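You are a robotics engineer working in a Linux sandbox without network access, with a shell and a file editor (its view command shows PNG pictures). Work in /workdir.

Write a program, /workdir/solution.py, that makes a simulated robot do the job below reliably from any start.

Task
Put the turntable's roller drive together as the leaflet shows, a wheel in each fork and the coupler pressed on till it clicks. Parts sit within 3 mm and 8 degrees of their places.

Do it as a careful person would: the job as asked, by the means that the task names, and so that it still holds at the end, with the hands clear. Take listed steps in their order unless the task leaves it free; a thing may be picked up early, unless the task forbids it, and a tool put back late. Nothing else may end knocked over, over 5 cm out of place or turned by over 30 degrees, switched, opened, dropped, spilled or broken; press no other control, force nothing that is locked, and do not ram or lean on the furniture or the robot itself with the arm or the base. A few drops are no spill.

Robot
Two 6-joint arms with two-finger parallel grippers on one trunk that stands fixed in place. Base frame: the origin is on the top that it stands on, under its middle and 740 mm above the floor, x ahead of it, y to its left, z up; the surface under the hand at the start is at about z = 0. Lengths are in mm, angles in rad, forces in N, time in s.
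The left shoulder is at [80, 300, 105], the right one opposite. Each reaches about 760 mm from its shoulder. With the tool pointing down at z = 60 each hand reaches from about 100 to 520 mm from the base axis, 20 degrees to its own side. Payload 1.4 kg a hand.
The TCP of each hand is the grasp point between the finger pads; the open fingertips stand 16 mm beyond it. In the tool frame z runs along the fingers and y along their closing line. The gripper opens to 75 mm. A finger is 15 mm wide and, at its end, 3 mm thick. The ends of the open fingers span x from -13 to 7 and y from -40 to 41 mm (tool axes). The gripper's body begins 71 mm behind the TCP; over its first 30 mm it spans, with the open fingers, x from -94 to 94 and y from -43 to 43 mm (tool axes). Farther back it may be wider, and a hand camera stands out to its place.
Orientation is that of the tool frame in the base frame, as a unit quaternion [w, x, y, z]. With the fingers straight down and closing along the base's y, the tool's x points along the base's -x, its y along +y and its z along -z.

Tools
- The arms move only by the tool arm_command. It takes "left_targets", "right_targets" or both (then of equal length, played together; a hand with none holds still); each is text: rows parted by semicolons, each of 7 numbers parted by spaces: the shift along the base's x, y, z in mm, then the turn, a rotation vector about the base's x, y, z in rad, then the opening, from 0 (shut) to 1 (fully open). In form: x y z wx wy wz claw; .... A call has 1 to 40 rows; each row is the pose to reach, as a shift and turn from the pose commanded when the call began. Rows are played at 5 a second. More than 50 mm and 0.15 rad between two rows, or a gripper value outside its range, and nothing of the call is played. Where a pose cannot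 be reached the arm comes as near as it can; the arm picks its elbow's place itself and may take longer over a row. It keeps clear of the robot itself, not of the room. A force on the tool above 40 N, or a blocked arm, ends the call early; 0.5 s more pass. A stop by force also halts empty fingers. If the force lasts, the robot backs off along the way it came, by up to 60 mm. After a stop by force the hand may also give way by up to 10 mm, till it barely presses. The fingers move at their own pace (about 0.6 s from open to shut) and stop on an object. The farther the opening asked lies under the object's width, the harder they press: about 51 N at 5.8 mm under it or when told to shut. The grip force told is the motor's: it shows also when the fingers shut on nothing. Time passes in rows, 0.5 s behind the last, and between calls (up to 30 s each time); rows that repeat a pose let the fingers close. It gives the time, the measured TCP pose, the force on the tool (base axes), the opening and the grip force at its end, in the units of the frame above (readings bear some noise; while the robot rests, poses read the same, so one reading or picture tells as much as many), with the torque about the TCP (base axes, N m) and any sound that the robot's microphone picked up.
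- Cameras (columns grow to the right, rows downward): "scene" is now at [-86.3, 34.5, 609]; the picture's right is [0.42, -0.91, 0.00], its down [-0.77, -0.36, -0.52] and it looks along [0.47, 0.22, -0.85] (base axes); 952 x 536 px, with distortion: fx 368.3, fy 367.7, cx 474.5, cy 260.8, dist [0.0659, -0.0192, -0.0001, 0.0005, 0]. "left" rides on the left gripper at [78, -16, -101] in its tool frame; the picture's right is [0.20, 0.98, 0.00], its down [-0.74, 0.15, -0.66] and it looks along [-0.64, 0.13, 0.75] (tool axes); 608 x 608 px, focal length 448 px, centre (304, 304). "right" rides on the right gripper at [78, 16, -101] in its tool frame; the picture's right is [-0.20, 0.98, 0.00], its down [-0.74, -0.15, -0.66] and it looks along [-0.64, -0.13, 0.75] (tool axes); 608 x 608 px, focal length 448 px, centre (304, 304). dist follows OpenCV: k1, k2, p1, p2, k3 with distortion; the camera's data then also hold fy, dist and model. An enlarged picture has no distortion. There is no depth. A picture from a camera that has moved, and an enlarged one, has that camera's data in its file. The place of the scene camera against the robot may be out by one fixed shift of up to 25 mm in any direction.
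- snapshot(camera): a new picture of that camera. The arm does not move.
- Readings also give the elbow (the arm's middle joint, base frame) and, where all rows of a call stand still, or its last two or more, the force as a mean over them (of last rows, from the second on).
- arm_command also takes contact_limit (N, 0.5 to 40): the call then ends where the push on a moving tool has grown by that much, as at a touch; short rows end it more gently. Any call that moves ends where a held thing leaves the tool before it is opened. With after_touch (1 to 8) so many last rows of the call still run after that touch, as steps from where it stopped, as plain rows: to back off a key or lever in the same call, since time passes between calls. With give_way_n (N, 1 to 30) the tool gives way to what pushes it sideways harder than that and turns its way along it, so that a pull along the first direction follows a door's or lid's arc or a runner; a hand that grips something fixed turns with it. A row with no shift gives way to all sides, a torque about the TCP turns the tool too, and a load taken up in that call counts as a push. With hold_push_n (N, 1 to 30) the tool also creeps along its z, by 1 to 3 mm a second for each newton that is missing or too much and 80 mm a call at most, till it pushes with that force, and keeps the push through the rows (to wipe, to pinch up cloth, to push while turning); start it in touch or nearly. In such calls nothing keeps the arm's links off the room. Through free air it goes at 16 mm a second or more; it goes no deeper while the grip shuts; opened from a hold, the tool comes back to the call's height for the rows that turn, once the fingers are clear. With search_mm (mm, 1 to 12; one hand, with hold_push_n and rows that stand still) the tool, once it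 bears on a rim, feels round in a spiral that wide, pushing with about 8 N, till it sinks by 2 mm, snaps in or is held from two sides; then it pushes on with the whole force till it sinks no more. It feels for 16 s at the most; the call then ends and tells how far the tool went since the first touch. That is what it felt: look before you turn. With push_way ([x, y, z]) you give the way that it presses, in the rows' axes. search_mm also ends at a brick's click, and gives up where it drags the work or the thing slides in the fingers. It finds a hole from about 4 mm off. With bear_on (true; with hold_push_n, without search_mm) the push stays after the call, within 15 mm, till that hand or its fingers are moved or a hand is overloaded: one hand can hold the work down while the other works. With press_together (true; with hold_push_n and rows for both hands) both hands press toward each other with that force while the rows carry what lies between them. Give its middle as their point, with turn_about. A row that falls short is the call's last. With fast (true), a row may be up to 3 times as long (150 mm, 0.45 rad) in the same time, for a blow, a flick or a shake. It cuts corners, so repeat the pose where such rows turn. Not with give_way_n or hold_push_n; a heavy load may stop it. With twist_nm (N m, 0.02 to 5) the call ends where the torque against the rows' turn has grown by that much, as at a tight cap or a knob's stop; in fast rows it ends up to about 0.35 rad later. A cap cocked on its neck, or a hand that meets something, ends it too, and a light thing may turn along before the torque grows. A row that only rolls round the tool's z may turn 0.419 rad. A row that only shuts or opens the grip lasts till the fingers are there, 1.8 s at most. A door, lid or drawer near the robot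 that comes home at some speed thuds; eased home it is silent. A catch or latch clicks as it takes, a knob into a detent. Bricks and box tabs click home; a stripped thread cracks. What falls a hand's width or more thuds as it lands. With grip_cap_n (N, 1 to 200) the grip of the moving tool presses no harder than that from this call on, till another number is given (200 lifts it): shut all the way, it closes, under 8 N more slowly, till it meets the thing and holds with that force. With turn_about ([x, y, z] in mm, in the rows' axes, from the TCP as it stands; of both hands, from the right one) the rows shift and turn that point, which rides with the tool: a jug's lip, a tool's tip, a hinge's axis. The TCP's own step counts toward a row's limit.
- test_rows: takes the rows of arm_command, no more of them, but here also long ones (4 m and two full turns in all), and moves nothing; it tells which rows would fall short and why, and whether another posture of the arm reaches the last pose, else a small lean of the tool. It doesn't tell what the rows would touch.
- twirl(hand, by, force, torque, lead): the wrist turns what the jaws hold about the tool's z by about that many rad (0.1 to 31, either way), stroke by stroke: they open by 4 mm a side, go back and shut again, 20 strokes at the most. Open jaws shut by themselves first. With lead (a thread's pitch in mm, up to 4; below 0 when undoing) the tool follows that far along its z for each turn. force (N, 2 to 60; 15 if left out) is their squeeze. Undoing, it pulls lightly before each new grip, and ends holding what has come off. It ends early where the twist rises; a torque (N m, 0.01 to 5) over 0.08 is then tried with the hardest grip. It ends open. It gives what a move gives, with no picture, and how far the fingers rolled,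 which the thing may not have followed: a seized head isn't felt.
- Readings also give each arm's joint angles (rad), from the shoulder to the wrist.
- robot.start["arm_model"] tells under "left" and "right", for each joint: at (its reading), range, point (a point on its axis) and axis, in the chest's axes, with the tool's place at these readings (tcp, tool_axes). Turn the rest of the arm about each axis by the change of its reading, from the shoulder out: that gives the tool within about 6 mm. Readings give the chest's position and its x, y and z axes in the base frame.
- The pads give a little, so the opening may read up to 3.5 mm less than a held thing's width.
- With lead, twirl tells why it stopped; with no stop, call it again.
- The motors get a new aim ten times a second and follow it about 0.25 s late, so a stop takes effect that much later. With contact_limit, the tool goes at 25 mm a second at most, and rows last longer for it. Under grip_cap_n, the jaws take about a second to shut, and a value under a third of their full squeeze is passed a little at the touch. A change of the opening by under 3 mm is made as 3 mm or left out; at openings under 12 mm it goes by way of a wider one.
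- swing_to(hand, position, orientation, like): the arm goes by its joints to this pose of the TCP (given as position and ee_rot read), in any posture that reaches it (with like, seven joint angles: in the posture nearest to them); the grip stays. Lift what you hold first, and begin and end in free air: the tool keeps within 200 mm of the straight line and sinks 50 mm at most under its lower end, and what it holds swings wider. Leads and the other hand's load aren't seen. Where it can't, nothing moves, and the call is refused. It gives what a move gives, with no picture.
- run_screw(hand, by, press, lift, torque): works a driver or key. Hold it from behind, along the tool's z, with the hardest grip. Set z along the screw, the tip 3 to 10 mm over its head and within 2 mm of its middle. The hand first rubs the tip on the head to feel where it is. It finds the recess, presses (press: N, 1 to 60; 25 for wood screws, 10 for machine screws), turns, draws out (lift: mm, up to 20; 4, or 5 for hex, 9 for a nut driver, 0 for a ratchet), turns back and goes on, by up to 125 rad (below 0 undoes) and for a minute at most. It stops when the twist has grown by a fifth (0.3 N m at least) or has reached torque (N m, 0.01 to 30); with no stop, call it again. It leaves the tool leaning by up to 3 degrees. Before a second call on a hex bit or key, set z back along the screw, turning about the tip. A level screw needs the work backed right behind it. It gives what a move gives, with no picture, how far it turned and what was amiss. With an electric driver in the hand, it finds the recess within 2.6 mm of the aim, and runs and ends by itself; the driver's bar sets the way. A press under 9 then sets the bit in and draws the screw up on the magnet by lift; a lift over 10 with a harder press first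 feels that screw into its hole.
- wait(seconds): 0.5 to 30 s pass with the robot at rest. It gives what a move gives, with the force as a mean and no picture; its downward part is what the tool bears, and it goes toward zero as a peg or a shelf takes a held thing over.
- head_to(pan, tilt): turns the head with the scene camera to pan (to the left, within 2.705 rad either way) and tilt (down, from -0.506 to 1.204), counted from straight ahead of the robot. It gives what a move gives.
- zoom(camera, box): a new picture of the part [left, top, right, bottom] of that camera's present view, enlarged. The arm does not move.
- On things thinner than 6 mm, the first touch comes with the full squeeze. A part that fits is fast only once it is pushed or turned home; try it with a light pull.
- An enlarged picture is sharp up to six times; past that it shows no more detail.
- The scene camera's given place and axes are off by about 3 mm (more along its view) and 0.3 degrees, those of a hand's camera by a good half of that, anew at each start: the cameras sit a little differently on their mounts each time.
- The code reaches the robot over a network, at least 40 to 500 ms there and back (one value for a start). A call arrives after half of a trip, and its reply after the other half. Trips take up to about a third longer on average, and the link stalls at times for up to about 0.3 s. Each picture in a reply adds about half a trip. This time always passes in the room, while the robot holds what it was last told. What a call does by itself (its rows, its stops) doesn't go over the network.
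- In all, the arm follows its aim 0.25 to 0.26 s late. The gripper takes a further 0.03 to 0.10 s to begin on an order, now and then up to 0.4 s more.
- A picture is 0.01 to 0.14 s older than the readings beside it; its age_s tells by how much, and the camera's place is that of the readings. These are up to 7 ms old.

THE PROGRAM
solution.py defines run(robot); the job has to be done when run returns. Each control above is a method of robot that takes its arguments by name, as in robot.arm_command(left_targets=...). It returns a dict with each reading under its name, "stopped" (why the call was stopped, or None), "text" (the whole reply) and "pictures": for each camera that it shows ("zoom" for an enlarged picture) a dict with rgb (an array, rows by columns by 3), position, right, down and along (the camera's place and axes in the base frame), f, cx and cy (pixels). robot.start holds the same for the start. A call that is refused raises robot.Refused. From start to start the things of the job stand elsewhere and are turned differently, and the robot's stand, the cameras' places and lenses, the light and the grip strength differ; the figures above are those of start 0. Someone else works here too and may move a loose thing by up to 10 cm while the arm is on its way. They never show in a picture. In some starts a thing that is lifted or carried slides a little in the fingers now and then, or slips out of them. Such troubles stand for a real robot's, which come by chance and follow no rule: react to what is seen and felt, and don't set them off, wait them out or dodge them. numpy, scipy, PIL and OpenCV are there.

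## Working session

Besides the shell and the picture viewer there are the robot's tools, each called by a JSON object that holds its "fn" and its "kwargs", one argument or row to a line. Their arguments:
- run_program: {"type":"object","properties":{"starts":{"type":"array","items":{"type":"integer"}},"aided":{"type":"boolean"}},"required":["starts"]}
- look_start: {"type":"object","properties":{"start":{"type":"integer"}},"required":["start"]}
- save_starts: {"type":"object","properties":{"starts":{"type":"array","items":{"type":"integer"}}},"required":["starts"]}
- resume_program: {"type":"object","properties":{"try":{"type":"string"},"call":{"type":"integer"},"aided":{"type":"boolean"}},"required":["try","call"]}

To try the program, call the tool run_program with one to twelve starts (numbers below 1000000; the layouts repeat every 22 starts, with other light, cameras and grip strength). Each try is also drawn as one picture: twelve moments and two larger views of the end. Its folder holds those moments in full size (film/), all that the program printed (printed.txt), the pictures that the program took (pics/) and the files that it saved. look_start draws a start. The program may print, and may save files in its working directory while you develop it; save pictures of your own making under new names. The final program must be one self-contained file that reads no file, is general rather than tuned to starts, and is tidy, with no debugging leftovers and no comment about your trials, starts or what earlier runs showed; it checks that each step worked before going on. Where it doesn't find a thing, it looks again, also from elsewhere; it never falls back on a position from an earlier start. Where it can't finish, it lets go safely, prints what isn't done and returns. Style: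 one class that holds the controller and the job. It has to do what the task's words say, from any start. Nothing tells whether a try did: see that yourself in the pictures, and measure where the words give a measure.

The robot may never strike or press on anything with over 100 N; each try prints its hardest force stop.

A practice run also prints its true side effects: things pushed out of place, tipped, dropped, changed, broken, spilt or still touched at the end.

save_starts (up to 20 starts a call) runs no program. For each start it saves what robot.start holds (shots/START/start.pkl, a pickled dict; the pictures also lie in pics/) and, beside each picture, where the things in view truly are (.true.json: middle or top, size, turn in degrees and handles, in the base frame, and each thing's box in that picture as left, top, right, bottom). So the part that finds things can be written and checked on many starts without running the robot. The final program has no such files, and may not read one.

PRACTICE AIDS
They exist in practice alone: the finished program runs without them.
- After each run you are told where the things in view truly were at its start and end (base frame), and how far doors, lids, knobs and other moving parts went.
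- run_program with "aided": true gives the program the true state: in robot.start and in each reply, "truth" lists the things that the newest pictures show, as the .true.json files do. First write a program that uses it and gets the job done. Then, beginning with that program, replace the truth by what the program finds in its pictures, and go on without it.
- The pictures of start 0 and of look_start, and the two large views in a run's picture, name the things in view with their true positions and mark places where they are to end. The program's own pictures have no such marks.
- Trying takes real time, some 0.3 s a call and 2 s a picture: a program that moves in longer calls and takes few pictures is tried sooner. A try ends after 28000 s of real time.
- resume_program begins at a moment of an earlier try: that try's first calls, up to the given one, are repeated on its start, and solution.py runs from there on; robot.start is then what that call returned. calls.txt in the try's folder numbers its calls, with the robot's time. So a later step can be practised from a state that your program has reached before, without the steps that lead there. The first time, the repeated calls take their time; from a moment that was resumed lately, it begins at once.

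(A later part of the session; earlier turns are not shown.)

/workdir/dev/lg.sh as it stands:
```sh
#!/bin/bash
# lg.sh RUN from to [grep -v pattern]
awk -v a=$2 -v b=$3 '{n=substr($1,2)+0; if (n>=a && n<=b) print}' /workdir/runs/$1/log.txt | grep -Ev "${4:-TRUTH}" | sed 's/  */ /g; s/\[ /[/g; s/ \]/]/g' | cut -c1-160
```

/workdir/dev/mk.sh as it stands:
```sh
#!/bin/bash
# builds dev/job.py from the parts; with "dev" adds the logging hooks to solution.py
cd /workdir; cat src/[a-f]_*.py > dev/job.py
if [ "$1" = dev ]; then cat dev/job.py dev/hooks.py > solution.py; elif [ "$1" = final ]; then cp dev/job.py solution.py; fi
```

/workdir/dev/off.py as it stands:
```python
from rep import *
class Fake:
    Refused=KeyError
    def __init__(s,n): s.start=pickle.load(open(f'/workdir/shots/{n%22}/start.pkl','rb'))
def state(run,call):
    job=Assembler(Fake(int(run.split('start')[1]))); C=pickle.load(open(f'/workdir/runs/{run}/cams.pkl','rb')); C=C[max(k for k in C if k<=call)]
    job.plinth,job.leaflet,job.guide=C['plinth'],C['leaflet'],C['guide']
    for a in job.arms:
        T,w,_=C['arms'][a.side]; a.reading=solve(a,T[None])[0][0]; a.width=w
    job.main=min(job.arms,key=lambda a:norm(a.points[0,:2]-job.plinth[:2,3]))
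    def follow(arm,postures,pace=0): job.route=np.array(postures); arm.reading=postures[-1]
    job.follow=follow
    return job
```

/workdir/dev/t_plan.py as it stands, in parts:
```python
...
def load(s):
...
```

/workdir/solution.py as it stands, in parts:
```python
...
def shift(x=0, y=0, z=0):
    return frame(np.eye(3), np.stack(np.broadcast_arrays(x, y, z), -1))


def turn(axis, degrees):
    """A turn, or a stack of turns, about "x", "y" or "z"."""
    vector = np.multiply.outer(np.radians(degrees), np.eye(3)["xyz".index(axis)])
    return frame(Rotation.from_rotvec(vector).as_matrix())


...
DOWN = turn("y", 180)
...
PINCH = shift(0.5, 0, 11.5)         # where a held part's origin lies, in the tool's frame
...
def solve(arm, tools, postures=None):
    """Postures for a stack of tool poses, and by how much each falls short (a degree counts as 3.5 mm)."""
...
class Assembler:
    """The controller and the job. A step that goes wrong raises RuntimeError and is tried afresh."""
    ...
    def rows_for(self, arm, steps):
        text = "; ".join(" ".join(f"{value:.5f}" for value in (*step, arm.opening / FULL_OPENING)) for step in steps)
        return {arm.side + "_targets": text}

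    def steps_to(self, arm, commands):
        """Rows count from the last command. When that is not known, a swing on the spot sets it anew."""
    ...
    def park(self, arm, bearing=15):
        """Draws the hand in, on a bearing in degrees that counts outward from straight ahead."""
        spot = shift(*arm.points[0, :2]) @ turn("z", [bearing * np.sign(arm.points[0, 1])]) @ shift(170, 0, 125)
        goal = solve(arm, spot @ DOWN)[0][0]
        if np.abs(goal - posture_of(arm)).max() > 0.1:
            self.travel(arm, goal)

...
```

View /workdir/dev/a.png

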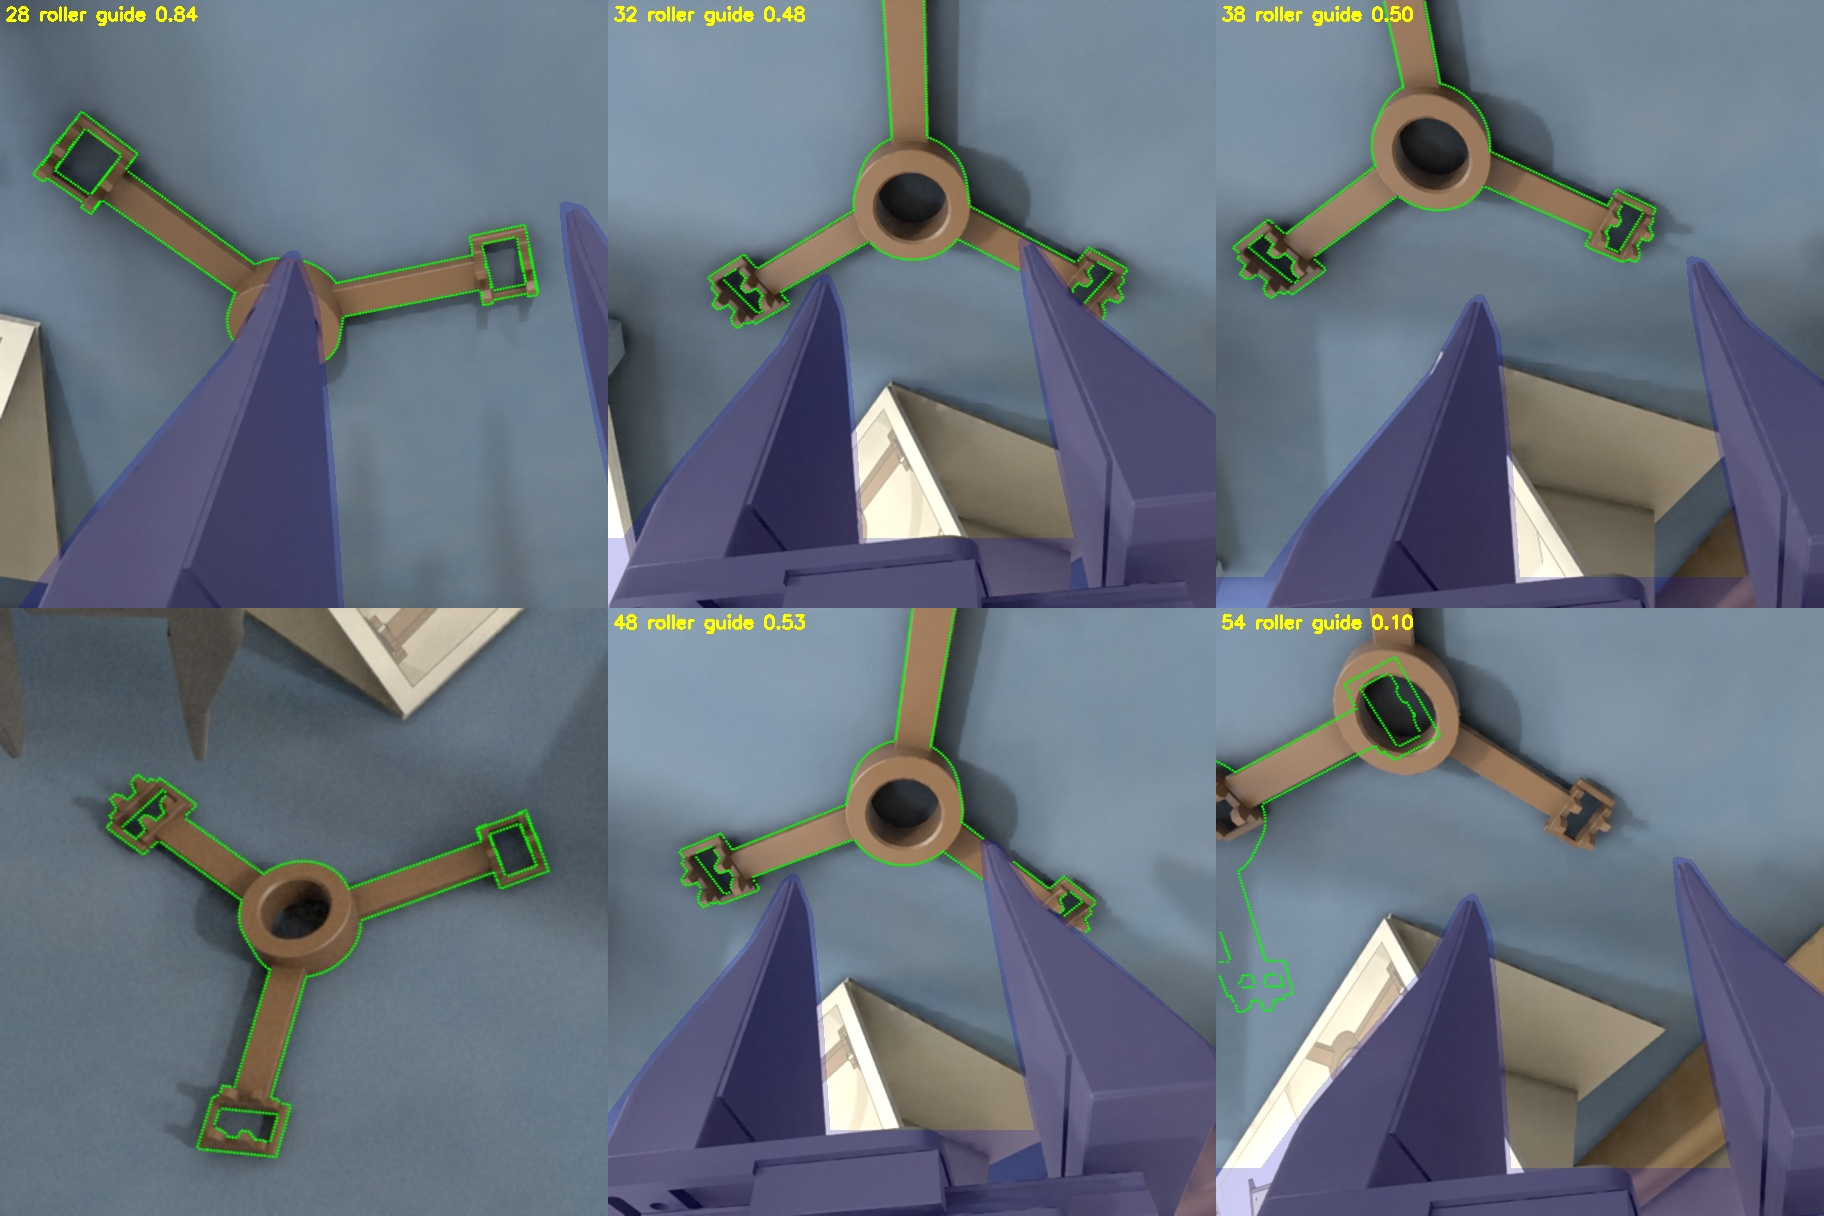

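```bash
cd /workdir; . dev/env; dev/lg.sh 022_start2 225 300 'fit|bias|held' | head -90
```

```text
[228 374s] TRUTH pli[265, -218, 30]73/0 gui[253, -229, 42]134/0 whe[246, -139, 45]-75/36 cou[95, -428, 9]-171/0
[234 374s] look_at right 
[235 385s] follow r [406.39 -258.83 119.54] err [-0.11 0.17 1.04] dq [2. -3. 0. 0. 3. 3.] F [-4.3, 0.3, -2.1] w 31.9
[236 385s] TRUTH pli[265, -218, 30]73/0 gui[253, -229, 42]134/0 whe[246, -139, 45]-75/36 cou[95, -428, 9]-171/0
[239 385s] park left 15
[241 390s] TRUTH pli[265, -218, 30]73/0 gui[253, -229, 42]134/0 whe[155, -612, 11]-60/180 whe[246, -139, 45]-75/36 whe[342, -240, 45]164/0 cou[95, -428, 9]-171/
[244 390s] park left
[244 390s] grasps left cost inf
[244 390s] grasps right cost 0.9
[244 390s] pick right wheel 
[245 394s] grip right 36 -> 35.7 0.1
[245 394s] grasps right cost 0.9
[245 394s] plan right lean 1 q [-1.25 0.37 1.59 1.19 1.57 -0.22]
[246 400s] follow r [150. -606.28 60.52] err [0.11 0.16 -0.53] dq [2. 6. -5. 6. 3. -2.] F [0.7, -1.2, 0.5] w 35.7
[247 400s] TRUTH pli[265, -218, 30]73/0 gui[253, -229, 42]134/0 whe[155, -612, 11]-60/180 whe[246, -139, 45]-75/36 whe[342, -240, 45]164/0 cou[95, -428, 9]-171/
[248 400s] grasps right cost 0.3
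[249 400s] plan right lean 1 q [-1.25 0.38 1.58 1.17 1.57 -0.2]
[249 400s] descend right 
[250 400s] AIM [7.5 -2.7 49.84] [1.41 0.9 1.1]
[251 403s] follow r [155.85 -612.88 34.38] err [-0.33 -1.2 1.41] dq [-1. -8. 4. -7. 2. -1.] F [-0.1, -0.5, 0.5] w 35.7
[252 403s] AIM [-1.01 -2.58 23.6] [-0.71 -0.13 -0.17]
[253 404s] follow r [157.59 -611.66 12.09] err [-0.04 -0.8 1.22] dq [-1. -7. 3. -5. -0. -1.] F [-0.8, 0.5, 0.2] w 35.7
[254 408s] ease r err [-0.15 0.64 -0.39] dq [3. 0. 1. -2. 2. -1.] trim [0. -2. -2. -2. 1. -1.] F [-0.3, -0.7, -0.9]
[255 408s] AIM [-1.11 0.92 -1.07] [0.17 0.22 0.14]
[256 410s] grip right 0 -> 20.9 20.9
[257 412s] follow r [156.95 -608.71 50.81] err [-0.49 1.7 -2.] dq [-0. 1. 8. -3. -0. 2.] F [1.0, -0.2, -0.9] w 20.9
[258 412s] insert wheel 2
[259 419s] follow r [199.07 -265.49 94.77] err [0.68 -0.73 0.51] dq [-7. -2. -2. 0. -1. -4.] F [1.9, -0.6, 0.9] w 20.9
[259 419s] descend right 
[260 419s] TRUTH pli[265, -218, 30]73/0 gui[253, -229, 42]134/0 whe[207, -273, 97]43/178 whe[246, -139, 45]-75/36 whe[342, -240, 45]164/0 cou[95, -428, 9]-171/0
[261 419s] AIM [0.13 0.54 50.6] [0.05 -0.24 -0.54]
[262 421s] follow r [200.32 -266.44 70.47] err [0.79 -0.27 0.09] dq [-3. -2. -0. -3. 1. 1.] F [-0.6, 0.4, 0.6] w 20.9
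[263 421s] TRUTH pli[265, -218, 30]73/0 gui[253, -229, 42]134/0 whe[207, -273, 73]44/178 whe[246, -139, 45]-75/36 whe[342, -240, 45]164/0 cou[95, -428, 9]-171/0
[264 421s] AIM [0.15 0.13 26.38] [-0.03 -0.06 0.09]
[265 423s] follow r [201.47 -266.29 60.51] err [1.33 0.73 -0.17] dq [0. 7. -4. -3. -1. 0.] F [-0.6, -0.6, 1.1] w 20.9
[266 426s] ease r err [-0.88 0.38 0.13] dq [3. 2. -2. -1. -1. 1.] trim [-1. -2. -3. -1. 0. -1.] F [-0.7, 0.1, 0.5]
[267 426s] TRUTH pli[265, -218, 30]73/0 gui[253, -229, 42]134/0 whe[208, -273, 63]44/178 whe[246, -139, 45]-75/36 whe[342, -240, 45]164/0 cou[95, -428, 9]-171/0
[268 426s] AIM [-1.98 0.14 15.94] [-3.6 3.7 0.23]
[269 429s] follow r [200.9 -266.79 61.51] err [0.88 0.02 0.39] dq [-1. -1. -2. -2. 1. 2.] F [1.2, 0.9, 0.8] w 20.9
[270 432s] ease r err [-0.31 -0.43 -0.11] dq [-1. 1. -1. -2. 1. 2.] trim [-3. -3. -2. -0. 1. -1.] F [0.7, -0.1, -0.5]
[271 432s] TRUTH pli[265, -218, 30]73/0 gui[253, -229, 42]134/0 whe[207, -274, 63]43/174 whe[246, -139, 45]-75/36 whe[342, -240, 45]164/0 cou[95, -428, 9]-171/0
[272 432s] AIM [0.13 -0.33 15.93] [3.33 -3.83 -0.52]
[273 434s] follow r [200.18 -267.62 61.41] err [-0.2 -0.04 0.27] dq [0. -3. 1. 1. 0. 1.] F [-0.8, -0.7, -0.4] w 20.9
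[274 434s] TRUTH pli[265, -218, 30]73/0 gui[253, -229, 42]134/0 whe[208, -273, 64]44/178 whe[246, -139, 45]-75/36 whe[342, -240, 45]164/0 cou[95, -428, 9]-171/0
[275 434s] AIM [-1.42 -0.29 16.9] [-3.19 3.33 0.98]
[276 436s] follow r [202.16 -266.48 61.97] err [2.06 0.84 0.84] dq [-1. -1. -4. -4. -2. -0.] F [2.3, 2.2, 1.2] w 20.9
[277 440s] ease r err [-0.35 -0.63 0.22] dq [-2. 1. -2. -1. 0. -2.] trim [-2. -3. -2. 1. 0. -2.] F [-1.2, -0.2, 0.6]
[278 440s] TRUTH pli[265, -218, 30]73/0 gui[253, -229, 42]134/0 whe[207, -273, 64]43/175 whe[246, -139, 45]-75/36 whe[342, -240, 45]164/0 cou[95, -428, 9]-171/0
[279 440s] AIM [-0.45 0.33 16.9] [3.33 -3.55 -0.92]
[280 442s] follow r [199.98 -268.9 60.57] err [-0.64 -0.47 -0.34] dq [1. 1. 1. 1. 3. 3.] F [-0.5, -1.1, -1.3] w 20.9
[281 446s] ease r err [-0.51 0.32 -0.3] dq [3. -1. 1. -3. 1. 5.] trim [-1. -4. -1. 1. 0. -1.] F [-0.3, -0.9, 0.4]
[282 446s] TRUTH pli[265, -218, 30]73/0 gui[253, -229, 42]134/0 whe[208, -273, 63]44/178 whe[246, -139, 45]-75/36 whe[342, -240, 45]164/0 cou[95, -428, 9]-171/0
[283 446s] AIM [-1.36 -0.32 16.43] [-2.63 2.56 1.7]
[284 452s] ease r err [-1.03 -0.86 0.84] dq [-1. 2. -5. 1. -0. -6.] trim [-3. -3. -2. 2. 0. -4.] F [0.3, 0.2, -0.7]
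[284 452s] SINKS 8.5 True 9.4
[285 454s] REPLY arm_command None ["right hand out of reach, approached as far as the arm can: row 6 (row 6: the arm would meet the robot's body; short by 4.0 m
[286 456s] !! TROUBLE in ease the right arm was stopped: out of reach
[286 456s] withdraw
[288 458s] follow r [200.48 -269.94 98.47] err [-2.01 -0.74 -0.02] dq [-0. -6. 4. 5. -0. -2.] F [0.6, 0.0, -1.8] w 20.9
[288 458s] set_down right
[290 459s] TRUTH pli[265, -218, 30]73/0 gui[253, -230, 42]134/0 whe[207, -276, 100]42/176 whe[247, -140, 45]-76/36 whe[342, -240, 45]164/2
[291 468s] follow r [164.2 19.9 53.13] err [3.59 -0.7 2.48] dq [-9. -6. -3. 3. 3. -4.] F [0.0, 0.1, 0.6] w 20.9
[292 470s] follow r [161.79 19.77 22.11] err [1.19 -0.83 1.45] dq [-5. -9. 6. -3. -1. 0.] F [-0.4, -1.3, 0.8] w 20.5
[293 471s] follow r [162.65 20.37 10.49] err [2.04 -0.23 2.83] dq [-5. -10. 2. -0. 1. -6.] F [0.0, -2.1, 2.7] w 20.5
[293 471s] release right
[294 473s] grip right 32 -> 31.5 0.0
[295 474s] follow r [162.64 18.28 58.2] err [0.32 -2.21 -0.31] dq [-2. 6. -6. 14. 2. -0.] F [0.2, -1.0, -1.4] w 31.5
[295 474s] inspect wheel 2
[295 474s] !! TROUBLE in inspect the right arm has no clear posture for its next step
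[295 474s] withdraw
[296 476s] follow r [162.93 17.17 98.1] err [0.3 -1.1 -0.37] dq [-3. 5. -5. 8. -2. -0.] F [-1.6, -0.7, -1.5] w 31.5
[296 476s] inspect wheel 2
[296 476s] !! TROUBLE in inspect the right arm has no clear posture for its next step
[296 476s] withdraw
[296 476s] inspect wheel 2
[296 476s] !! TROUBLE in inspect the right arm has no clear posture for its next step
[296 476s] withdraw
[296 476s] inspect wheel 2
[296 476s] !! TROUBLE in inspect the right arm has no clear posture for its next step
[296 476s] END real 548 s, cpu 47
```

```bash
cd /workdir; . dev/env; dev/lg.sh 022_start21 92 175 'fit|bias|held|NOT ALL' | head -90; grep -h "REPLY" runs/022_start21/log.txt runs/022_start2/log.txt | cut -c1-500
```

```text
[92 130s] ease l err [-0.23 0.28 -0.36] dq [-1. 1. -0. -1. 0. 1.] trim [0. -3. -1. -0. -0. 1.] F [-0.1, 0.3, -0.3]
[93 130s] TRUTH pli[289, 331, 30]92/0 gui[282, 316, 42]152/0 whe[370, 333, 62]2/0 whe[52, 158, 11]-38/0 whe[310, 166, 11]-76/0 cou[136, 114, 9]156/0
[94 130s] AIM [-0.63 -0.55 16.34] [-0.15 0.11 -0.01]
[95 135s] ease l err [0.81 -0.05 0.26] dq [0. -3. 4. -0. 1. -1.] trim [1. -3. -1. -0. -1. 1.] F [-1.9, -0.4, -0.7]
[95 135s] SINKS 8.5 True 8.7
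[96 140s] ease l err [0.48 -0.43 1.61] dq [0. -6. 2. 1. -1. 0.] trim [1. -3. -1. -0. -1. 1.] F [-0.3, -0.7, -0.3]
[96 140s] SINKS 0 True 1.6
[96 140s] release left
[97 141s] grip left 32 -> 31.9 0.2
[98 142s] follow l [395.49 320.75 92.32] err [-0.4 -0.7 -1.53] dq [2. 7. -2. 3. -0. 0.] F [-0.5, 1.4, -0.7] w 31.9
[98 142s] check wheel 0
[99 142s] TRUTH pli[289, 331, 30]92/0 gui[281, 317, 42]150/0 whe[370, 332, 45]1/0 whe[52, 158, 11]-38/0 whe[310, 166, 11]-76/0 cou[136, 114, 9]156/0
[100 142s] SEATED wheel 0 guide h-2.0
[100 142s] withdraw
[100 142s] fetch wheel 
[100 142s] find wheel
[100 142s] park right 15
[102 144s] TRUTH pli[289, 331, 30]92/0 gui[281, 317, 42]150/0 whe[370, 332, 45]1/0 whe[52, 158, 11]-38/0 whe[310, 166, 11]-76/0 cou[136, 114, 9]156/0
[105 144s] park right
[105 144s] grasps left cost 43.0
[105 144s] grasps right cost 130.6
[105 144s] pick left wheel 
[106 147s] grip left 36 -> 35.9 0.0
[106 147s] grasps left cost 43.0
[106 147s] plan left lean 12 q [1.36 -0.14 2.21 1.28 1.62 0.71]
[107 153s] follow l [69.38 158.91 61.73] err [-0.44 0.53 0.73] dq [1. -2. -1. 4. -2. -2.] F [-0.8, 0.7, 0.5] w 35.9
[108 153s] TRUTH pli[289, 331, 30]92/0 gui[281, 317, 42]150/0 whe[370, 332, 45]1/0 whe[52, 158, 11]-38/0 whe[310, 166, 11]-76/0 cou[136, 114, 9]156/0
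[109 153s] grasps left cost 10.9
[122 153s] plan left lean 30 q [1.16 0.15 2.09 1.38 1.35 0.4]
[123 157s] follow l [65.42 152.17 63.74] err [0.9 2.58 -0.11] dq [1. -12. 9. -2. 13. 6.] F [-0.8, -0.4, -0.1] w 35.9
[124 157s] TRUTH pli[289, 331, 30]92/0 gui[281, 317, 42]150/0 whe[370, 332, 45]1/0 whe[52, 158, 11]-38/0 whe[310, 166, 11]-76/0 cou[136, 114, 9]156/0
[125 157s] grasps left cost 136.2
[126 157s] plan left lean 30 q [1.16 0.15 2.1 1.37 1.35 0.4]
[126 157s] descend left 
[127 157s] AIM [26.07 1.14 44.16] [0.28 -0.89 -0.18]
[128 159s] REPLY arm_command None ["left hand out of reach, approached as far as the arm can: row 2 (row 2: the arm would meet the robot's body; short by 10.0 m
[129 160s] !! TROUBLE in follow the left arm was stopped: out of reach
[129 160s] withdraw
[131 162s] follow l [72.57 133.19 87.65] err [-0.49 -1.02 -0.15] dq [1. -3. 1. -5. -5. -4.] F [-0.4, 0.1, -2.2] w 35.9
[131 162s] fetch wheel 
[131 162s] find wheel
[132 162s] TRUTH pli[289, 331, 30]92/0 gui[281, 317, 42]150/0 whe[370, 332, 45]1/0 whe[52, 158, 11]-38/0 whe[310, 166, 11]-76/0 cou[136, 114, 9]156/0
[133 162s] park right
[133 162s] grasps left cost 138.7
[133 162s] grasps right cost inf
[133 162s] pick left wheel 
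[134 164s] grip left 36 -> 35.9 0.0
[134 164s] grasps left cost 138.7
[134 164s] plan left lean 30 q [0.99 -0.05 2.25 1.26 1.15 0.14]
[135 167s] follow l [65.24 150.99 64.34] err [0.13 0.08 -0.12] dq [3. -7. 2. -3. 6. 10.] F [0.0, -0.4, 0.6] w 35.9
[136 167s] TRUTH pli[289, 331, 30]92/0 gui[281, 317, 42]150/0 whe[370, 332, 45]1/0 whe[52, 158, 11]-38/0 whe[310, 166, 11]-76/0 cou[136, 114, 9]156/0
[137 167s] grasps left cost 138.6
[138 167s] plan left lean 30 q [0.98 -0.05 2.24 1.26 1.15 0.13]
[138 167s] descend left 
[139 167s] AIM [17.72 -16.33 41.73] [-0.03 -0.5 0.02]
[140 169s] REPLY arm_command None ["left hand out of reach, approached as far as the arm can: row 1 (row 1: the arm would meet the robot's body; short by 8.0 mm
[141 171s] !! TROUBLE in follow the left arm was stopped: out of reach
[141 171s] withdraw
[143 173s] follow l [66.18 152.65 99.61] err [1.18 0.08 -0.52] dq [-4. 4. -1. -1. 2. -5.] F [0.2, 0.4, -1.9] w 35.9
[143 173s] fetch wheel 
[143 173s] find wheel
[144 173s] TRUTH pli[289, 331, 30]92/0 gui[281, 317, 42]150/0 whe[370, 332, 45]1/0 whe[52, 158, 11]-38/0 whe[310, 166, 11]-76/0 cou[136, 114, 9]156/0
[145 173s] park right
[145 173s] grasps left cost 183.0
[145 173s] grasps right cost inf
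[145 173s] pick left wheel 
[146 174s] grip left 36 -> 35.9 0.1
[146 174s] grasps left cost 183.0
[146 174s] plan left lean 35 q [0.98 0.09 2.18 1.33 1.14 0.07]
[147 176s] follow l [65.46 152.54 65.48] err [-0.37 0.73 0.56] dq [6. -2. -2. 4. 7. 8.] F [1.5, -0.6, 1.3] w 35.9
[148 176s] TRUTH pli[289, 331, 30]92/0 gui[281, 317, 42]150/0 whe[370, 332, 45]1/0 whe[52, 158, 11]-38/0 whe[310, 166, 11]-76/0 cou[136, 114, 9]156/0
[149 176s] grasps left cost 181.6
[150 176s] plan left lean 35 q [0.99 0.08 2.19 1.32 1.14 0.07]
[150 176s] descend left 
[151 176s] AIM [23.27 -16.86 41.46] [0.5 -0.35 -0.21]
[152 178s] REPLY arm_command None ["left hand out of reach, approached as far as the arm can: row 2 (row 2: the arm would meet the robot's body; short by 11.0 m
[153 180s] !! TROUBLE in follow the left arm was stopped: out of reach
[153 180s] withdraw
[155 182s] follow l [69.96 145.63 94.82] err [-0.02 0.3 0.13] dq [-2. -6. 3. -2. -2. -5.] F [0.3, 0.8, -1.1] w 35.9
[155 182s] fetch wheel 
[155 182s] find wheel
[156 182s] TRUTH pli[289, 331, 30]92/0 gui[281, 317, 42]150/0 whe[370, 332, 45]1/0 whe[52, 158, 11]-38/0 whe[310, 166, 11]-76/0 cou[136, 114, 9]156/0
[157 182s] park right
[157 182s] grasps left cost 213.6
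[157 182s] grasps right cost inf
[157 182s] pick left wheel 
[158 184s] grip left 36 -> 35.9 0.0
[158 184s] grasps left cost 213.6
[158 184s] plan left lean 38 q [1.07 0.23 2.09 1.4 1.23 0.18]
[159 186s] follow l [64.23 151.19 63.42] err [-0.95 -0.58 0.54] dq [-2. -2. 2. -0. -8. 1.] F [-0.8, 1.8, 0.2] w 35.9
[128 159s]    REPLY arm_command None ["left hand out of reach, approached as far as the arm can: row 2 (row 2: the arm would meet the robot's body; short by 10.0 mm and 0.0 rad)"]
[140 169s]    REPLY arm_command None ["left hand out of reach, approached as far as the arm can: row 1 (row 1: the arm would meet the robot's body; short by 8.0 mm and 0.0 rad)"]
[152 178s]    REPLY arm_command None ["left hand out of reach, approached as far as the arm can: row 2 (row 2: the arm would meet the robot's body; short by 11.0 mm and 0.0 rad)"]
[164 187s]    REPLY arm_command None ["left hand out of reach, approached as far as the arm can: row 2 (row 2: the arm would meet the robot's body; short by 8.0 mm and 0.0 rad)"]
[119 201s]    REPLY arm_command stopped in row 28 (right hand): the held thing left the tool; the commanded pose is now the measured one ['stopped in row 28 (right hand): the held thing left the tool; the commanded pose is now the measured one']
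[285 454s]    REPLY arm_command None ["right hand out of reach, approached as far as the arm can: row 6 (row 6: the arm would meet the robot's body; short by 4.0 mm and 0.035 rad)"]
```

```bash
cd /workdir; . dev/env; cat dev/t_pr.py dev/t_pr2.py dev/t_pr3.py; ls runs/021_start1; python - <<'E'
import pickle,json,glob
d=pickle.load(open('/workdir/runs/021_start1/probe.pkl','rb'))
print(type(d),len(d)); 
import collections
for x in d[:12]: print(x)
for n in (1,2,21):
    seen={}
    for f in glob.glob(f'/workdir/shots/{n}/pics/*.true.json'):
        t=json.load(open(f)); t=t['things'] if isinstance(t,dict) else t
        for th in t: seen[th['name']]=(th.get('centre'),th.get('yaw'))
    print(n,seen)
E
```

```text
from off import *
import collections,re
D=[x for d in glob.glob('runs/021_*') for x in pickle.load(open(d+'/probe.pkl','rb'))]
arm=make_arm(Fake(0).start,'left')
Q=np.array([q for q,_ in D]); T=tool_of(arm,Q); xy=(T@PINCH)[:,:3,3]
last=np.array([bool(re.search(r'short: row [\d, ]*6 ',t)) or bool(re.search(r'short: rows? \d+ to 6',t)) for _,t in D]); nc=np.array(['no clear' in t for _,t in D])
if __name__=='__main__':
    print(collections.Counter(re.sub(r'[\d.]+ (mm|rad)','#',t)[:230] for _,t in D).most_common(9))
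    print(last.sum(),nc.sum(),(last&~nc).sum(),(nc&~last).sum(),len(D))
from t_pr import *
ok=np.array(['every row' in t for _,t in D]); bad=np.array([bool(re.search(r"row [56]: the arm would meet the robot's body",t)) for _,t in D])
use=ok|bad; Q=Q[use]; T=T[use]; xy=xy[use]; ok=ok[use]
cen,rad=arm_spheres(arm,Q); tips=carry(T,finger_points(36))
nearbase=norm(xy[:,:2]-(60,300),axis=1)<176
def table(g,sel,name,bins=(-99,0,5,10,15,20,25,30,35,40,50,60,999)):
    print(name,' '.join('<%d:%d/%d'%(b,(~ok[sel&(g>=a)&(g<b)]).sum(),(sel&(g>=a)&(g<b)).sum()) for a,b in zip(bins,bins[1:])))
if __name__=='__main__':
  base=[(shift(60,300),(0,0,140),48)]; plate=[(shift(60,300),(36,100,20),0)]
  gs=lambda o:(gaps(cen[:,:11],o)-rad[:11]).min(1); gt=lambda o:gaps(tips,o).min(1)
  far=(gs(MAST)>50)&(gt(MAST)>50)
  table(gt(plate),far&(gs(base)>35),'tips-plate '); table(gs(base),far&(gt(plate)>50),'body-base  ');  table(gt(base),far&(gt(plate)>40)&(gs(base)>35),'tips-base  ')
  fb=(gs(base)>45)&(gt(plate)>55)
  table(np.minimum(gs(MAST),gt(MAST)),fb,'mast any   '); table(gt(MAST),fb&(gs(MAST)>35),'mast tips  '); table(gs(MAST),fb&(gt(MAST)>35),'mast body  ')
  import matplotlib; matplotlib.use('Agg'); import matplotlib.pyplot as P
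  f,ax=P.subplots(1,3,figsize=(18,9))
  for a,(lo,hi) in zip(ax,((0,30),(30,90),(90,200))):
    s=(xy[:,2]>lo)&(xy[:,2]<hi)&(lean(T)<14); a.scatter(-xy[s,1],xy[s,0],c=np.where(ok[s],'g','r'),s=14); a.set_aspect(1); a.grid()
  P.tight_layout(); P.savefig('dev/a.png',dpi=80)
from t_pr2 import *
import t_pr2
from scipy.optimize import minimize
gs=lambda o:(gaps(cen[:,:11],o)-rad[:11]).min(1); gt=lambda o:gaps(tips,o).min(1)
far=(gs(MAST)>15)&(gt(MAST)>15); cen,tips,ok,T,Q=cen[far],tips[far][:,::3],ok[far],T[far],Q[far]; t_pr2.ok=ok
def gap(x):
    obs=[(shift(60+x[6],300),(0,0,x[0]),x[1]),(shift(60,300),(abs(x[2]),abs(x[3]),abs(x[4])),x[5])]; f=lambda p:gaps(p,obs)
    return np.minimum((f(cen[:,:11])-rad[:11]).min(1),f(tips).min(1)-x[7])
x=[110,57,17,100,43,4,0,15]; g=gap(x); table(g,g==g,'  ',(-99,-10,-5,0,5,10,15,20,30,999))
m=g>12
for i in range(6): 
    e=np.percentile(Q[m,i],np.linspace(0,100,11)); print(i,' '.join('%.2f:%d%%'%(b,100*(~ok[m&(Q[:,i]>=a)&(Q[:,i]<=b)]).mean()) for a,b in zip(e,e[1:])))
im=np.full((500,1000,3),255,np.uint8)
for q,o in zip(Q[m],ok[m]):
    cv2.circle(im,(int(250+q[1]*200),int(500-(q[2]-1.2)*250)),2,(0,160,0) if o else (0,0,255),-1)
    cv2.circle(im,(int(650+q[3]*200),int(500-(q[2]-1.2)*250)),2,(0,160,0) if o else (0,0,255),-1)
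cv2.imwrite('dev/a.png',im)
calls.txt
film
film.png
pics
printed.txt
probe.pkl
solution.py
<class 'list'> 550
(array([-0.47220702, -0.14799025,  2.63217067,  0.97473046,  1.10700934,
        0.93751491]), 'every row is in reach')
(array([-0.97251364, -0.35733964,  2.55024631,  1.00351154,  1.63400288,
       -0.85559636]), "left hand would fall short: row 6 (row 6: the arm would meet the robot's body; short by 26.0 mm and 0.017 rad; no clear posture reaches the last pose from here)")
(array([ 0.58543941, -0.35836462,  2.34265855,  1.20975809,  1.54445672,
        0.46659599]), 'every row is in reach')
(array([ 1.79060922, -0.03280937,  2.3080379 ,  0.77679876,  2.17439338,
        1.41370831]), "left hand would fall short: row 5, 6 (row 5: the arm would meet the robot's body; short by 19.0 mm and 0.052 rad; no clear posture reaches the last pose from here)")
(array([ 1.50718051, -0.43079179,  2.5682815 ,  0.95409804,  2.02770061,
        1.45761774]), "left hand would fall short: row 6 (row 6: the arm would meet the robot's body; short by 20.0 mm and 0.07 rad; no clear posture reaches the last pose from here; it does with the tool turned by [0.175, 0.175, 0.087] rad about the base axes)")
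(array([ 1.47584174, -0.20142966,  2.0624978 ,  1.44402321,  1.54705899,
        0.14339894]), 'every row is in reach')
(array([-1.84620244, -0.66571126,  2.65701156,  1.07850768,  1.7134426 ,
        1.1018391 ]), "left hand would fall short: row 6 (row 6: the arm would meet the robot's body; short by 62.0 mm and 0.087 rad; no clear posture reaches the last pose from here)")
(array([ 0.38048895, -0.83828005,  2.34155623,  1.2495951 ,  1.34074977,
       -0.50808216]), 'every row is in reach')
(array([-1.01417244, -0.42334097,  2.57368404,  0.99231831,  1.54875913,
        1.52610535]), 'every row is in reach')
(array([-0.03472406, -1.01873617,  2.41724542,  1.16896323,  1.71846074,
        0.2235238 ]), "left hand would fall short: row 6 (row 6: the arm would meet the robot's body; short by 3.0 mm and 0.035 rad; no clear posture reaches the last pose from here; it does with the tool turned by [-0.07, 0.244, 0.0] rad about the base axes)")
(array([-1.31721567, -0.52584945,  2.42637266,  1.25326643,  1.55342893,
        0.96349509]), "left hand would fall short: row 6 (row 6: the arm would meet the robot's body; short by 9.0 mm and 0.0 rad; no clear posture reaches the last pose from here; it does with the tool turned by [-0.262, 0.017, 0.0] rad about the base axes)")
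(array([ 1.47753638, -0.02352601,  2.26227364,  0.86455185,  1.57946634,
        0.22030834]), "left hand would fall short: row 6 (row 6: the arm would meet the robot's body; short by 13.0 mm and 0.0 rad; no clear posture reaches the last pose from here; it does with the tool turned by [-0.087, 0.244, -0.017] rad about the base axes)")
1 {'turntable plinth': ([323.0, 360.0, 30.0], -80.0), 'roller guide': ([353.0, 619.0, 8.0], 25.0), 'turntable wheel': ([206.0, 163.0, 11.0], -41.0), 'drive coupler': ([394.0, 78.0, 9.0], 179.0), 'wheel rest': ([232.0, 15.0, 4.0], -90.0)}
2 {'turntable plinth': ([265.0, -218.0, 30.0], 73.0), 'roller guide': ([221.0, 85.0, 8.0], -140.0), 'turntable wheel': ([94.0, -538.0, 11.0], 124.0), 'drive coupler': ([95.0, -428.0, 9.0], -171.0), 'wheel rest': ([232.0, -485.0, 4.0], -90.0), 'leaflet': ([575.0, -94.0, 133.0], -81.0)}
21 {'turntable plinth': ([289.0, 331.0, 30.0], 92.0), 'roller guide': ([310.0, 643.0, 8.0], 97.0), 'turntable wheel': ([310.0, 166.0, 11.0], -76.0), 'drive coupler': ([136.0, 114.0, 9.0], 156.0), 'leaflet': ([554.0, 338.0, 133.0], -97.0), 'wheel rest': ([232.0, 15.0, 4.0], -90.0)}
```

```bash
cd /workdir; . dev/env; cat runs/021_start1/solution.py | tail -50; python - <<'E'
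import pickle,json,glob
for n in range(22):
    seen=set()
    for f in glob.glob(f'/workdir/shots/{n}/pics/*.true.json'):
        t=json.load(open(f)); t=t['things'] if isinstance(t,dict) else t
        for th in t: seen.add((th['name'].split()[-1][:3],tuple(int(x) for x in th.get('centre')[:2]),int(th.get('yaw'))))
    print(n,' '.join('%s%s/%d'%s for s in sorted(seen) if s[0] not in('res','lea')))
E
grep -m3 TRUTH runs/022_start21/log.txt; grep -m3 TRUTH runs/022_start1/log.txt
```

```text
                self.check(kind, number)
            return False
        for number in range(3):
            self.visit(self.main, self.seats(WHEEL, number) @ DOWN @ inv(PINCH), 60)
            self.check(WHEEL, number)
        return True

    def run(self):
        troubles = (RuntimeError, self.robot.Refused)
        for arm in self.arms:
            with suppress(*troubles):
                self.park(arm, np.degrees(-arm.reading[0]) * np.sign(arm.points[0, 1]))
        for _ in range(20):
            try:
                if self.next_step():
                    break
                self.setback = False
                for arm in self.arms:
                    arm.shunned = arm.shunned[:0]
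            except troubles as trouble:
                print(f"Trying again, as {trouble}.")
                self.setback = True
        for step in (self.withdraw, self.empty_hands, lambda: self.park(self.main)):
            with suppress(*troubles):
                step()
        for kind, number in self.undone():
            print(f"Not done: the {kind.name} {number + 1} is not in its place.")


def run(robot):
    Assembler(robot).run()

import pickle
def run(robot):
    job = Assembler(robot); arm = job.arms[0]; rng = np.random.default_rng(int(robot.start['left_position'][2]*10)); out = []
    job.park(job.arms[1]); job.park(arm)
    q0 = arm.command
    while len(out) < 550:
        if rng.random() < .7:
            b, r = rng.uniform(-2.2, 2.2), rng.uniform(85, 175); xy = np.array([60 + r*np.cos(b), 300 + r*np.sin(b)])
        else:
            b, r = rng.uniform(-.5, 2.8), rng.uniform(65, 150); xy = np.array([r*np.cos(b), r*np.sin(b)])
        T = shift(*xy, rng.choice([11, 11, 60, 110])) @ turn('z', rng.uniform(0, 360)) @ turn('y', rng.choice([0, 0, 1]) * rng.uniform(-48, 48) + rng.normal()*8) @ DOWN @ inv(PINCH)
        q, s = solve(arm, T[None])
        if s[0] > .5: continue
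        q = q[0]; mid = solve(arm, (shift(60, 300) @ turn('z', [-np.degrees(q[0])]) @ shift(150, 0, 140) @ DOWN))[0][0]; mid[0] = q[0]; mid[5] = q[5]
        path = np.vstack([np.linspace(q0, mid, 5)[1:], np.linspace(mid, q, 3)[1:]]); arm.opening = 36
        t = robot.test_rows(**job.rows_for(arm, job.steps_to(arm, path)))['text']
        out.append((q, t))
    pickle.dump(out, open('probe.pkl', 'wb'))
0 cou(-15, 126)/73 gui(229, 569)/-133 pli(242, 268)/91 whe(104, 40)/-72 whe(315, 70)/103 whe(317, 15)/-171
1 cou(394, 78)/179 gui(353, 619)/25 pli(323, 360)/-80 whe(206, 163)/-41 whe(308, 21)/44
2 cou(95, -428)/-171 gui(221, 85)/-140 pli(265, -218)/73 whe(94, -538)/124 whe(317, -509)/63 whe(362, -496)/-20
3 cou(285, -46)/-101 gui(247, 548)/101 pli(315, 259)/-98 whe(88, 36)/41 whe(255, 60)/-4 whe(373, -129)/-4
4 cou(434, -180)/116 gui(124, 484)/60 pli(295, 224)/-91 whe(103, 102)/63 whe(164, 70)/124 whe(435, 77)/-61
5 cou(278, 67)/-93 gui(264, 528)/-142 pli(278, 264)/87 whe(149, 54)/37 whe(281, -205)/130 whe(329, 37)/174
6 cou(487, -280)/-109 gui(200, 84)/-178 pli(319, -170)/-47 whe(399, -317)/-93 whe(555, -363)/-101
7 cou(331, -38)/-6 gui(351, 542)/4 pli(329, 248)/-78 whe(221, 79)/59 whe(292, -165)/35 whe(331, 82)/-20
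8 cou(-41, 96)/-141 gui(201, 563)/-32 pli(241, 236)/177 whe(83, 94)/-25 whe(122, -3)/12 whe(330, 0)/-1
9 cou(105, 81)/-34 gui(263, 525)/59 pli(332, 201)/-97 whe(80, 146)/11 whe(141, 8)/12 whe(430, -50)/177
10 cou(648, -404)/73 gui(183, 51)/65 pli(302, -223)/140 whe(417, -569)/100 whe(436, -321)/177 whe(588, -367)/175
11 cou(152, 77)/-177 gui(259, 500)/-27 pli(296, 248)/8 whe(327, -1)/-154 whe(340, 67)/175 whe(457, 67)/143
12 cou(340, 26)/63 gui(232, 621)/-51 pli(341, 291)/95 whe(118, 86)/154 whe(131, -41)/-161 whe(347, 94)/175
13 cou(189, 131)/87 gui(284, 572)/-165 pli(317, 285)/-92 whe(184, 63)/109 whe(296, 15)/41 whe(308, 59)/177
14 cou(227, -208)/142 gui(351, 455)/12 pli(353, 203)/-93 whe(182, 113)/129 whe(398, 32)/-165 whe(463, 20)/170
15 cou(171, 91)/-59 gui(343, 609)/135 pli(278, 327)/-88 whe(133, -36)/-52 whe(375, 165)/157 whe(433, 94)/-58
16 cou(353, -52)/131 gui(305, 518)/-161 pli(302, 268)/-83 whe(167, 101)/62 whe(330, 44)/139 whe(421, -19)/-147
17 cou(79, -43)/95 gui(305, 420)/79 pli(341, 122)/88 whe(148, -137)/109 whe(227, -321)/21 whe(342, -150)/-173
18 cou(103, 55)/110 gui(161, 532)/-80 pli(263, 278)/-106 whe(36, 95)/64 whe(326, 100)/100 whe(354, 19)/38
19 cou(322, -57)/-118 gui(311, 432)/58 pli(267, 170)/-90 whe(89, -146)/-39 whe(131, -16)/-164 whe(272, 6)/67
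20 cou(311, -29)/-119 gui(150, 552)/133 pli(235, 281)/-90 whe(99, -81)/-2 whe(150, 81)/-67 whe(175, -147)/16
21 cou(136, 114)/156 gui(310, 643)/97 pli(289, 331)/92 whe(52, 158)/-38 whe(163, -15)/-128 whe(310, 166)/-76
[6 9s]    TRUTH pli[289, 331, 30]92/0 gui[310, 643, 8]97/0 whe[163, -15, 11]-128/0 whe[52, 158, 11]-38/0 whe[310, 166, 11]-76/0 cou[136, 114, 9]156/0
[8 13s]    TRUTH pli[289, 331, 30]92/0 gui[310, 643, 8]97/0 whe[163, -15, 11]-128/0 whe[52, 158, 11]-38/0 whe[310, 166, 11]-76/0 cou[136, 114, 9]156/0
[10 13s]    TRUTH pli[289, 331, 30]92/0 gui[310, 643, 8]97/0 whe[163, -15, 11]-128/0 whe[52, 158, 11]-38/0 whe[310, 166, 11]-76/0 cou[136, 114, 9]156/0
[6 15s]    TRUTH pli[323, 360, 30]-80/0 gui[353, 619, 8]25/0 whe[308, 21, 11]44/0 whe[206, 163, 11]-41/0 cou[394, 78, 9]179/0
[8 21s]    TRUTH pli[237, 364, 30]-80/0 gui[353, 619, 8]25/0 whe[308, 21, 11]44/0 whe[206, 163, 11]-41/0 cou[394, 78, 9]179/0
[10 21s]    TRUTH pli[237, 364, 30]-80/0 gui[353, 619, 8]25/0 whe[308, 21, 11]44/0 whe[206, 163, 11]-41/0 cou[394, 78, 9]179/0
```

```bash
cd /workdir; . dev/env; dev/mk.sh final; cat >> solution.py <<'E'

import pickle, os
def run(robot):
    job = Assembler(robot); n = int(os.getcwd().split('start')[-1]); out = []
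    side, x, y, yaw = {0: (0, 65, 152, -38), 1: (0, 52, 158, -38), 2: (1, 52, 158, -38), 3: (0, 123, 394, -124), 4: (0, 135, 385, -124), 5: (0, 42, 166, -38)}[n]
    arm = job.arms[side]; job.park(job.arms[1 - side]); job.park(arm)
    q0 = arm.command
    for a, b, c in product(range(0, 360, 15), range(-45, 46, 15), (-20, 0, 20)):
        T = shift(x, y, 11) @ turn('z', yaw + a) @ turn('x', c) @ turn('y', b) @ DOWN @ inv(PINCH)
        q, s = solve(arm, T[None])
        if s[0] > .5: continue
        high = solve(arm, shift(z=[50]) @ T, q)[0][0]; q = q[0]
        mid = solve(arm, (shift(*arm.points[0, :2]) @ turn('z', [-np.degrees(q[0])]) @ shift(170, 0, 140) @ DOWN))[0][0]; mid[0] = q[0]; mid[5] = q[5]
        path = np.vstack([np.linspace(q0, mid, 5)[1:], np.linspace(mid, high, 3)[1:], q]); arm.opening = 34
        t = robot.test_rows(**job.rows_for(arm, job.steps_to(arm, path)))['text']
        out.append((a, b, c, q, t))
    pickle.dump(out, open('probe.pkl', 'wb'))
E
```

```text
(no output)
```

{"fn": "run_program", "kwargs": {
  "starts": [0,1,2,3,4,5],
  "aided": true
}}

```text
start 0: the program ran to its end; ended at 70 s after 358 calls; force stops 0; side effects: none; picture: runs/023_start0/film.png
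truly, at the start (base frame, mm): turntable plinth middle [242.0, 268.0, 30.0], turned 91.0 degrees; roller guide middle [229.0, 569.0, 8.0], turned -133.0 degrees; turntable wheel middle [317.0, 15.0, 11.0], turned -171.0 degrees; turntable wheel middle [315.0, 70.0, 11.0], turned 103.0 degrees; turntable wheel middle [104.0, 40.0, 11.0], turned -72.0 degrees; drive coupler middle [-15.0, 126.0, 9.0], turned 73.0 degrees; leaflet middle [514.0, 340.0, 133.0], turned -100.0 degrees; wheel rest middle [182.0, -35.0, 4.0], turned -90.0 degrees
truly, at the end (base frame, mm): turntable plinth middle [261.0, 209.0, 30.0], turned 90.0 degrees; roller guide middle [229.0, 569.0, 8.0], turned -133.0 degrees; turntable wheel middle [317.0, 15.0, 11.0], turned -171.0 degrees; turntable wheel middle [315.0, 70.0, 11.0], turned 103.0 degrees; turntable wheel middle [104.0, 40.0, 11.0], turned -72.0 degrees; drive coupler middle [-15.0, 126.0, 9.0], turned 73.0 degrees; leaflet middle [514.0, 340.0, 133.0], turned -100.0 degrees; wheel rest middle [182.0, -35.0, 4.0], turned -90.0 degrees

start 1: the program ran to its end; ended at 165 s after 356 calls; force stops 0; side effects: none; picture: runs/023_start1/film.png
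truly, at the start (base frame, mm): turntable plinth middle [323.0, 360.0, 30.0], turned -80.0 degrees; roller guide middle [353.0, 619.0, 8.0], turned 25.0 degrees; turntable wheel middle [308.0, 21.0, 11.0], turned 44.0 degrees; turntable wheel middle [206.0, 163.0, 11.0], turned -41.0 degrees; drive coupler middle [394.0, 78.0, 9.0], turned 179.0 degrees; wheel rest middle [232.0, 15.0, 4.0], turned -90.0 degrees
truly, at the end (base frame, mm): turntable plinth middle [323.0, 360.0, 30.0], turned -80.0 degrees; roller guide middle [353.0, 619.0, 8.0], turned 25.0 degrees; turntable wheel middle [308.0, 21.0, 11.0], turned 44.0 degrees; turntable wheel middle [206.0, 163.0, 11.0], turned -41.0 degrees; drive coupler middle [394.0, 78.0, 9.0], turned 179.0 degrees; wheel rest middle [232.0, 15.0, 4.0], turned -90.0 degrees; leaflet middle [589.0, 344.0, 133.0], turned -89.0 degrees

start 2: the program ran to its end; ended at 18 s after 26 calls; force stops 0; side effects: none; picture: runs/023_start2/film.png
truly, at the start (base frame, mm): turntable plinth middle [265.0, -218.0, 30.0], turned 73.0 degrees; roller guide middle [221.0, 85.0, 8.0], turned -140.0 degrees; turntable wheel middle [362.0, -496.0, 11.0], turned -20.0 degrees; turntable wheel middle [317.0, -509.0, 11.0], turned 63.0 degrees; turntable wheel middle [94.0, -538.0, 11.0], turned 124.0 degrees; drive coupler middle [95.0, -428.0, 9.0], turned -171.0 degrees; wheel rest middle [232.0, -485.0, 4.0], turned -90.0 degrees; leaflet middle [575.0, -94.0, 133.0], turned -81.0 degrees
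truly, at the end (base frame, mm): turntable plinth middle [265.0, -218.0, 30.0], turned 73.0 degrees; roller guide middle [221.0, 85.0, 8.0], turned -140.0 degrees; turntable wheel middle [94.0, -538.0, 11.0], turned 124.0 degrees; drive coupler middle [95.0, -428.0, 9.0], turned -171.0 degrees; wheel rest middle [232.0, -485.0, 4.0], turned -90.0 degrees; leaflet middle [575.0, -94.0, 133.0], turned -81.0 degrees

start 3: the program ran to its end; ended at 44 s after 351 calls; force stops 0; side effects: none; picture: runs/023_start3/film.png
truly, at the start (base frame, mm): turntable plinth middle [315.0, 259.0, 30.0], turned -98.0 degrees; roller guide middle [247.0, 548.0, 8.0], turned 101.0 degrees; turntable wheel middle [88.0, 36.0, 11.0], turned 41.0 degrees; turntable wheel middle [373.0, -129.0, 11.0], turned -4.0 degrees; turntable wheel middle [255.0, 60.0, 11.0], turned -4.0 degrees; drive coupler middle [285.0, -46.0, 9.0], turned -101.0 degrees; leaflet middle [588.0, 300.0, 133.0], turned -90.0 degrees; wheel rest middle [232.0, -85.0, 4.0], turned -90.0 degrees
truly, at the end (base frame, mm): turntable plinth middle [315.0, 259.0, 30.0], turned -98.0 degrees; roller guide middle [247.0, 548.0, 8.0], turned 101.0 degrees; turntable wheel middle [88.0, 36.0, 11.0], turned 41.0 degrees; turntable wheel middle [373.0, -129.0, 11.0], turned -4.0 degrees; turntable wheel middle [255.0, 60.0, 11.0], turned -4.0 degrees; drive coupler middle [285.0, -46.0, 9.0], turned -101.0 degrees; wheel rest middle [232.0, -85.0, 4.0], turned -90.0 degrees; leaflet middle [588.0, 300.0, 133.0], turned -90.0 degrees

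start 4: the program ran to its end; ended at 63 s after 358 calls; force stops 0; side effects: none; picture: runs/023_start4/film.png
truly, at the start (base frame, mm): turntable plinth middle [295.0, 224.0, 30.0], turned -91.0 degrees; roller guide middle [124.0, 484.0, 8.0], turned 60.0 degrees; turntable wheel middle [103.0, 102.0, 11.0], turned 63.0 degrees; turntable wheel middle [164.0, 70.0, 11.0], turned 124.0 degrees; turntable wheel middle [435.0, 77.0, 11.0], turned -61.0 degrees; drive coupler middle [434.0, -180.0, 9.0], turned 116.0 degrees; leaflet middle [596.0, 154.0, 133.0], turned -89.0 degrees; wheel rest middle [232.0, -85.0, 4.0], turned -90.0 degrees
truly, at the end (base frame, mm): turntable plinth middle [295.0, 224.0, 30.0], turned -91.0 degrees; roller guide middle [124.0, 484.0, 8.0], turned 60.0 degrees; turntable wheel middle [103.0, 102.0, 11.0], turned 63.0 degrees; turntable wheel middle [164.0, 70.0, 11.0], turned 124.0 degrees; turntable wheel middle [435.0, 77.0, 11.0], turned -61.0 degrees; drive coupler middle [434.0, -180.0, 9.0], turned 116.0 degrees; wheel rest middle [232.0, -85.0, 4.0], turned -90.0 degrees; leaflet middle [596.0, 154.0, 133.0], turned -89.0 degrees

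start 5: the program ran to its end; ended at 74 s after 350 calls; force stops 0; side effects: none; picture: runs/023_start5/film.png
truly, at the start (base frame, mm): turntable plinth middle [278.0, 264.0, 30.0], turned 87.0 degrees; roller guide middle [264.0, 528.0, 8.0], turned -142.0 degrees; turntable wheel middle [281.0, -205.0, 11.0], turned 130.0 degrees; turntable wheel middle [149.0, 54.0, 11.0], turned 37.0 degrees; turntable wheel middle [329.0, 37.0, 11.0], turned 174.0 degrees; drive coupler middle [278.0, 67.0, 9.0], turned -93.0 degrees; leaflet middle [595.0, 199.0, 133.0], turned -91.0 degrees; wheel rest middle [232.0, -85.0, 4.0], turned -90.0 degrees
truly, at the end (base frame, mm): turntable plinth middle [278.0, 264.0, 30.0], turned 87.0 degrees; roller guide middle [264.0, 528.0, 8.0], turned -142.0 degrees; turntable wheel middle [281.0, -205.0, 11.0], turned 130.0 degrees; turntable wheel middle [149.0, 54.0, 11.0], turned 37.0 degrees; turntable wheel middle [329.0, 37.0, 11.0], turned 174.0 degrees; drive coupler middle [278.0, 67.0, 9.0], turned -93.0 degrees; wheel rest middle [232.0, -85.0, 4.0], turned -90.0 degrees; leaflet middle [595.0, 199.0, 133.0], turned -91.0 degrees
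```

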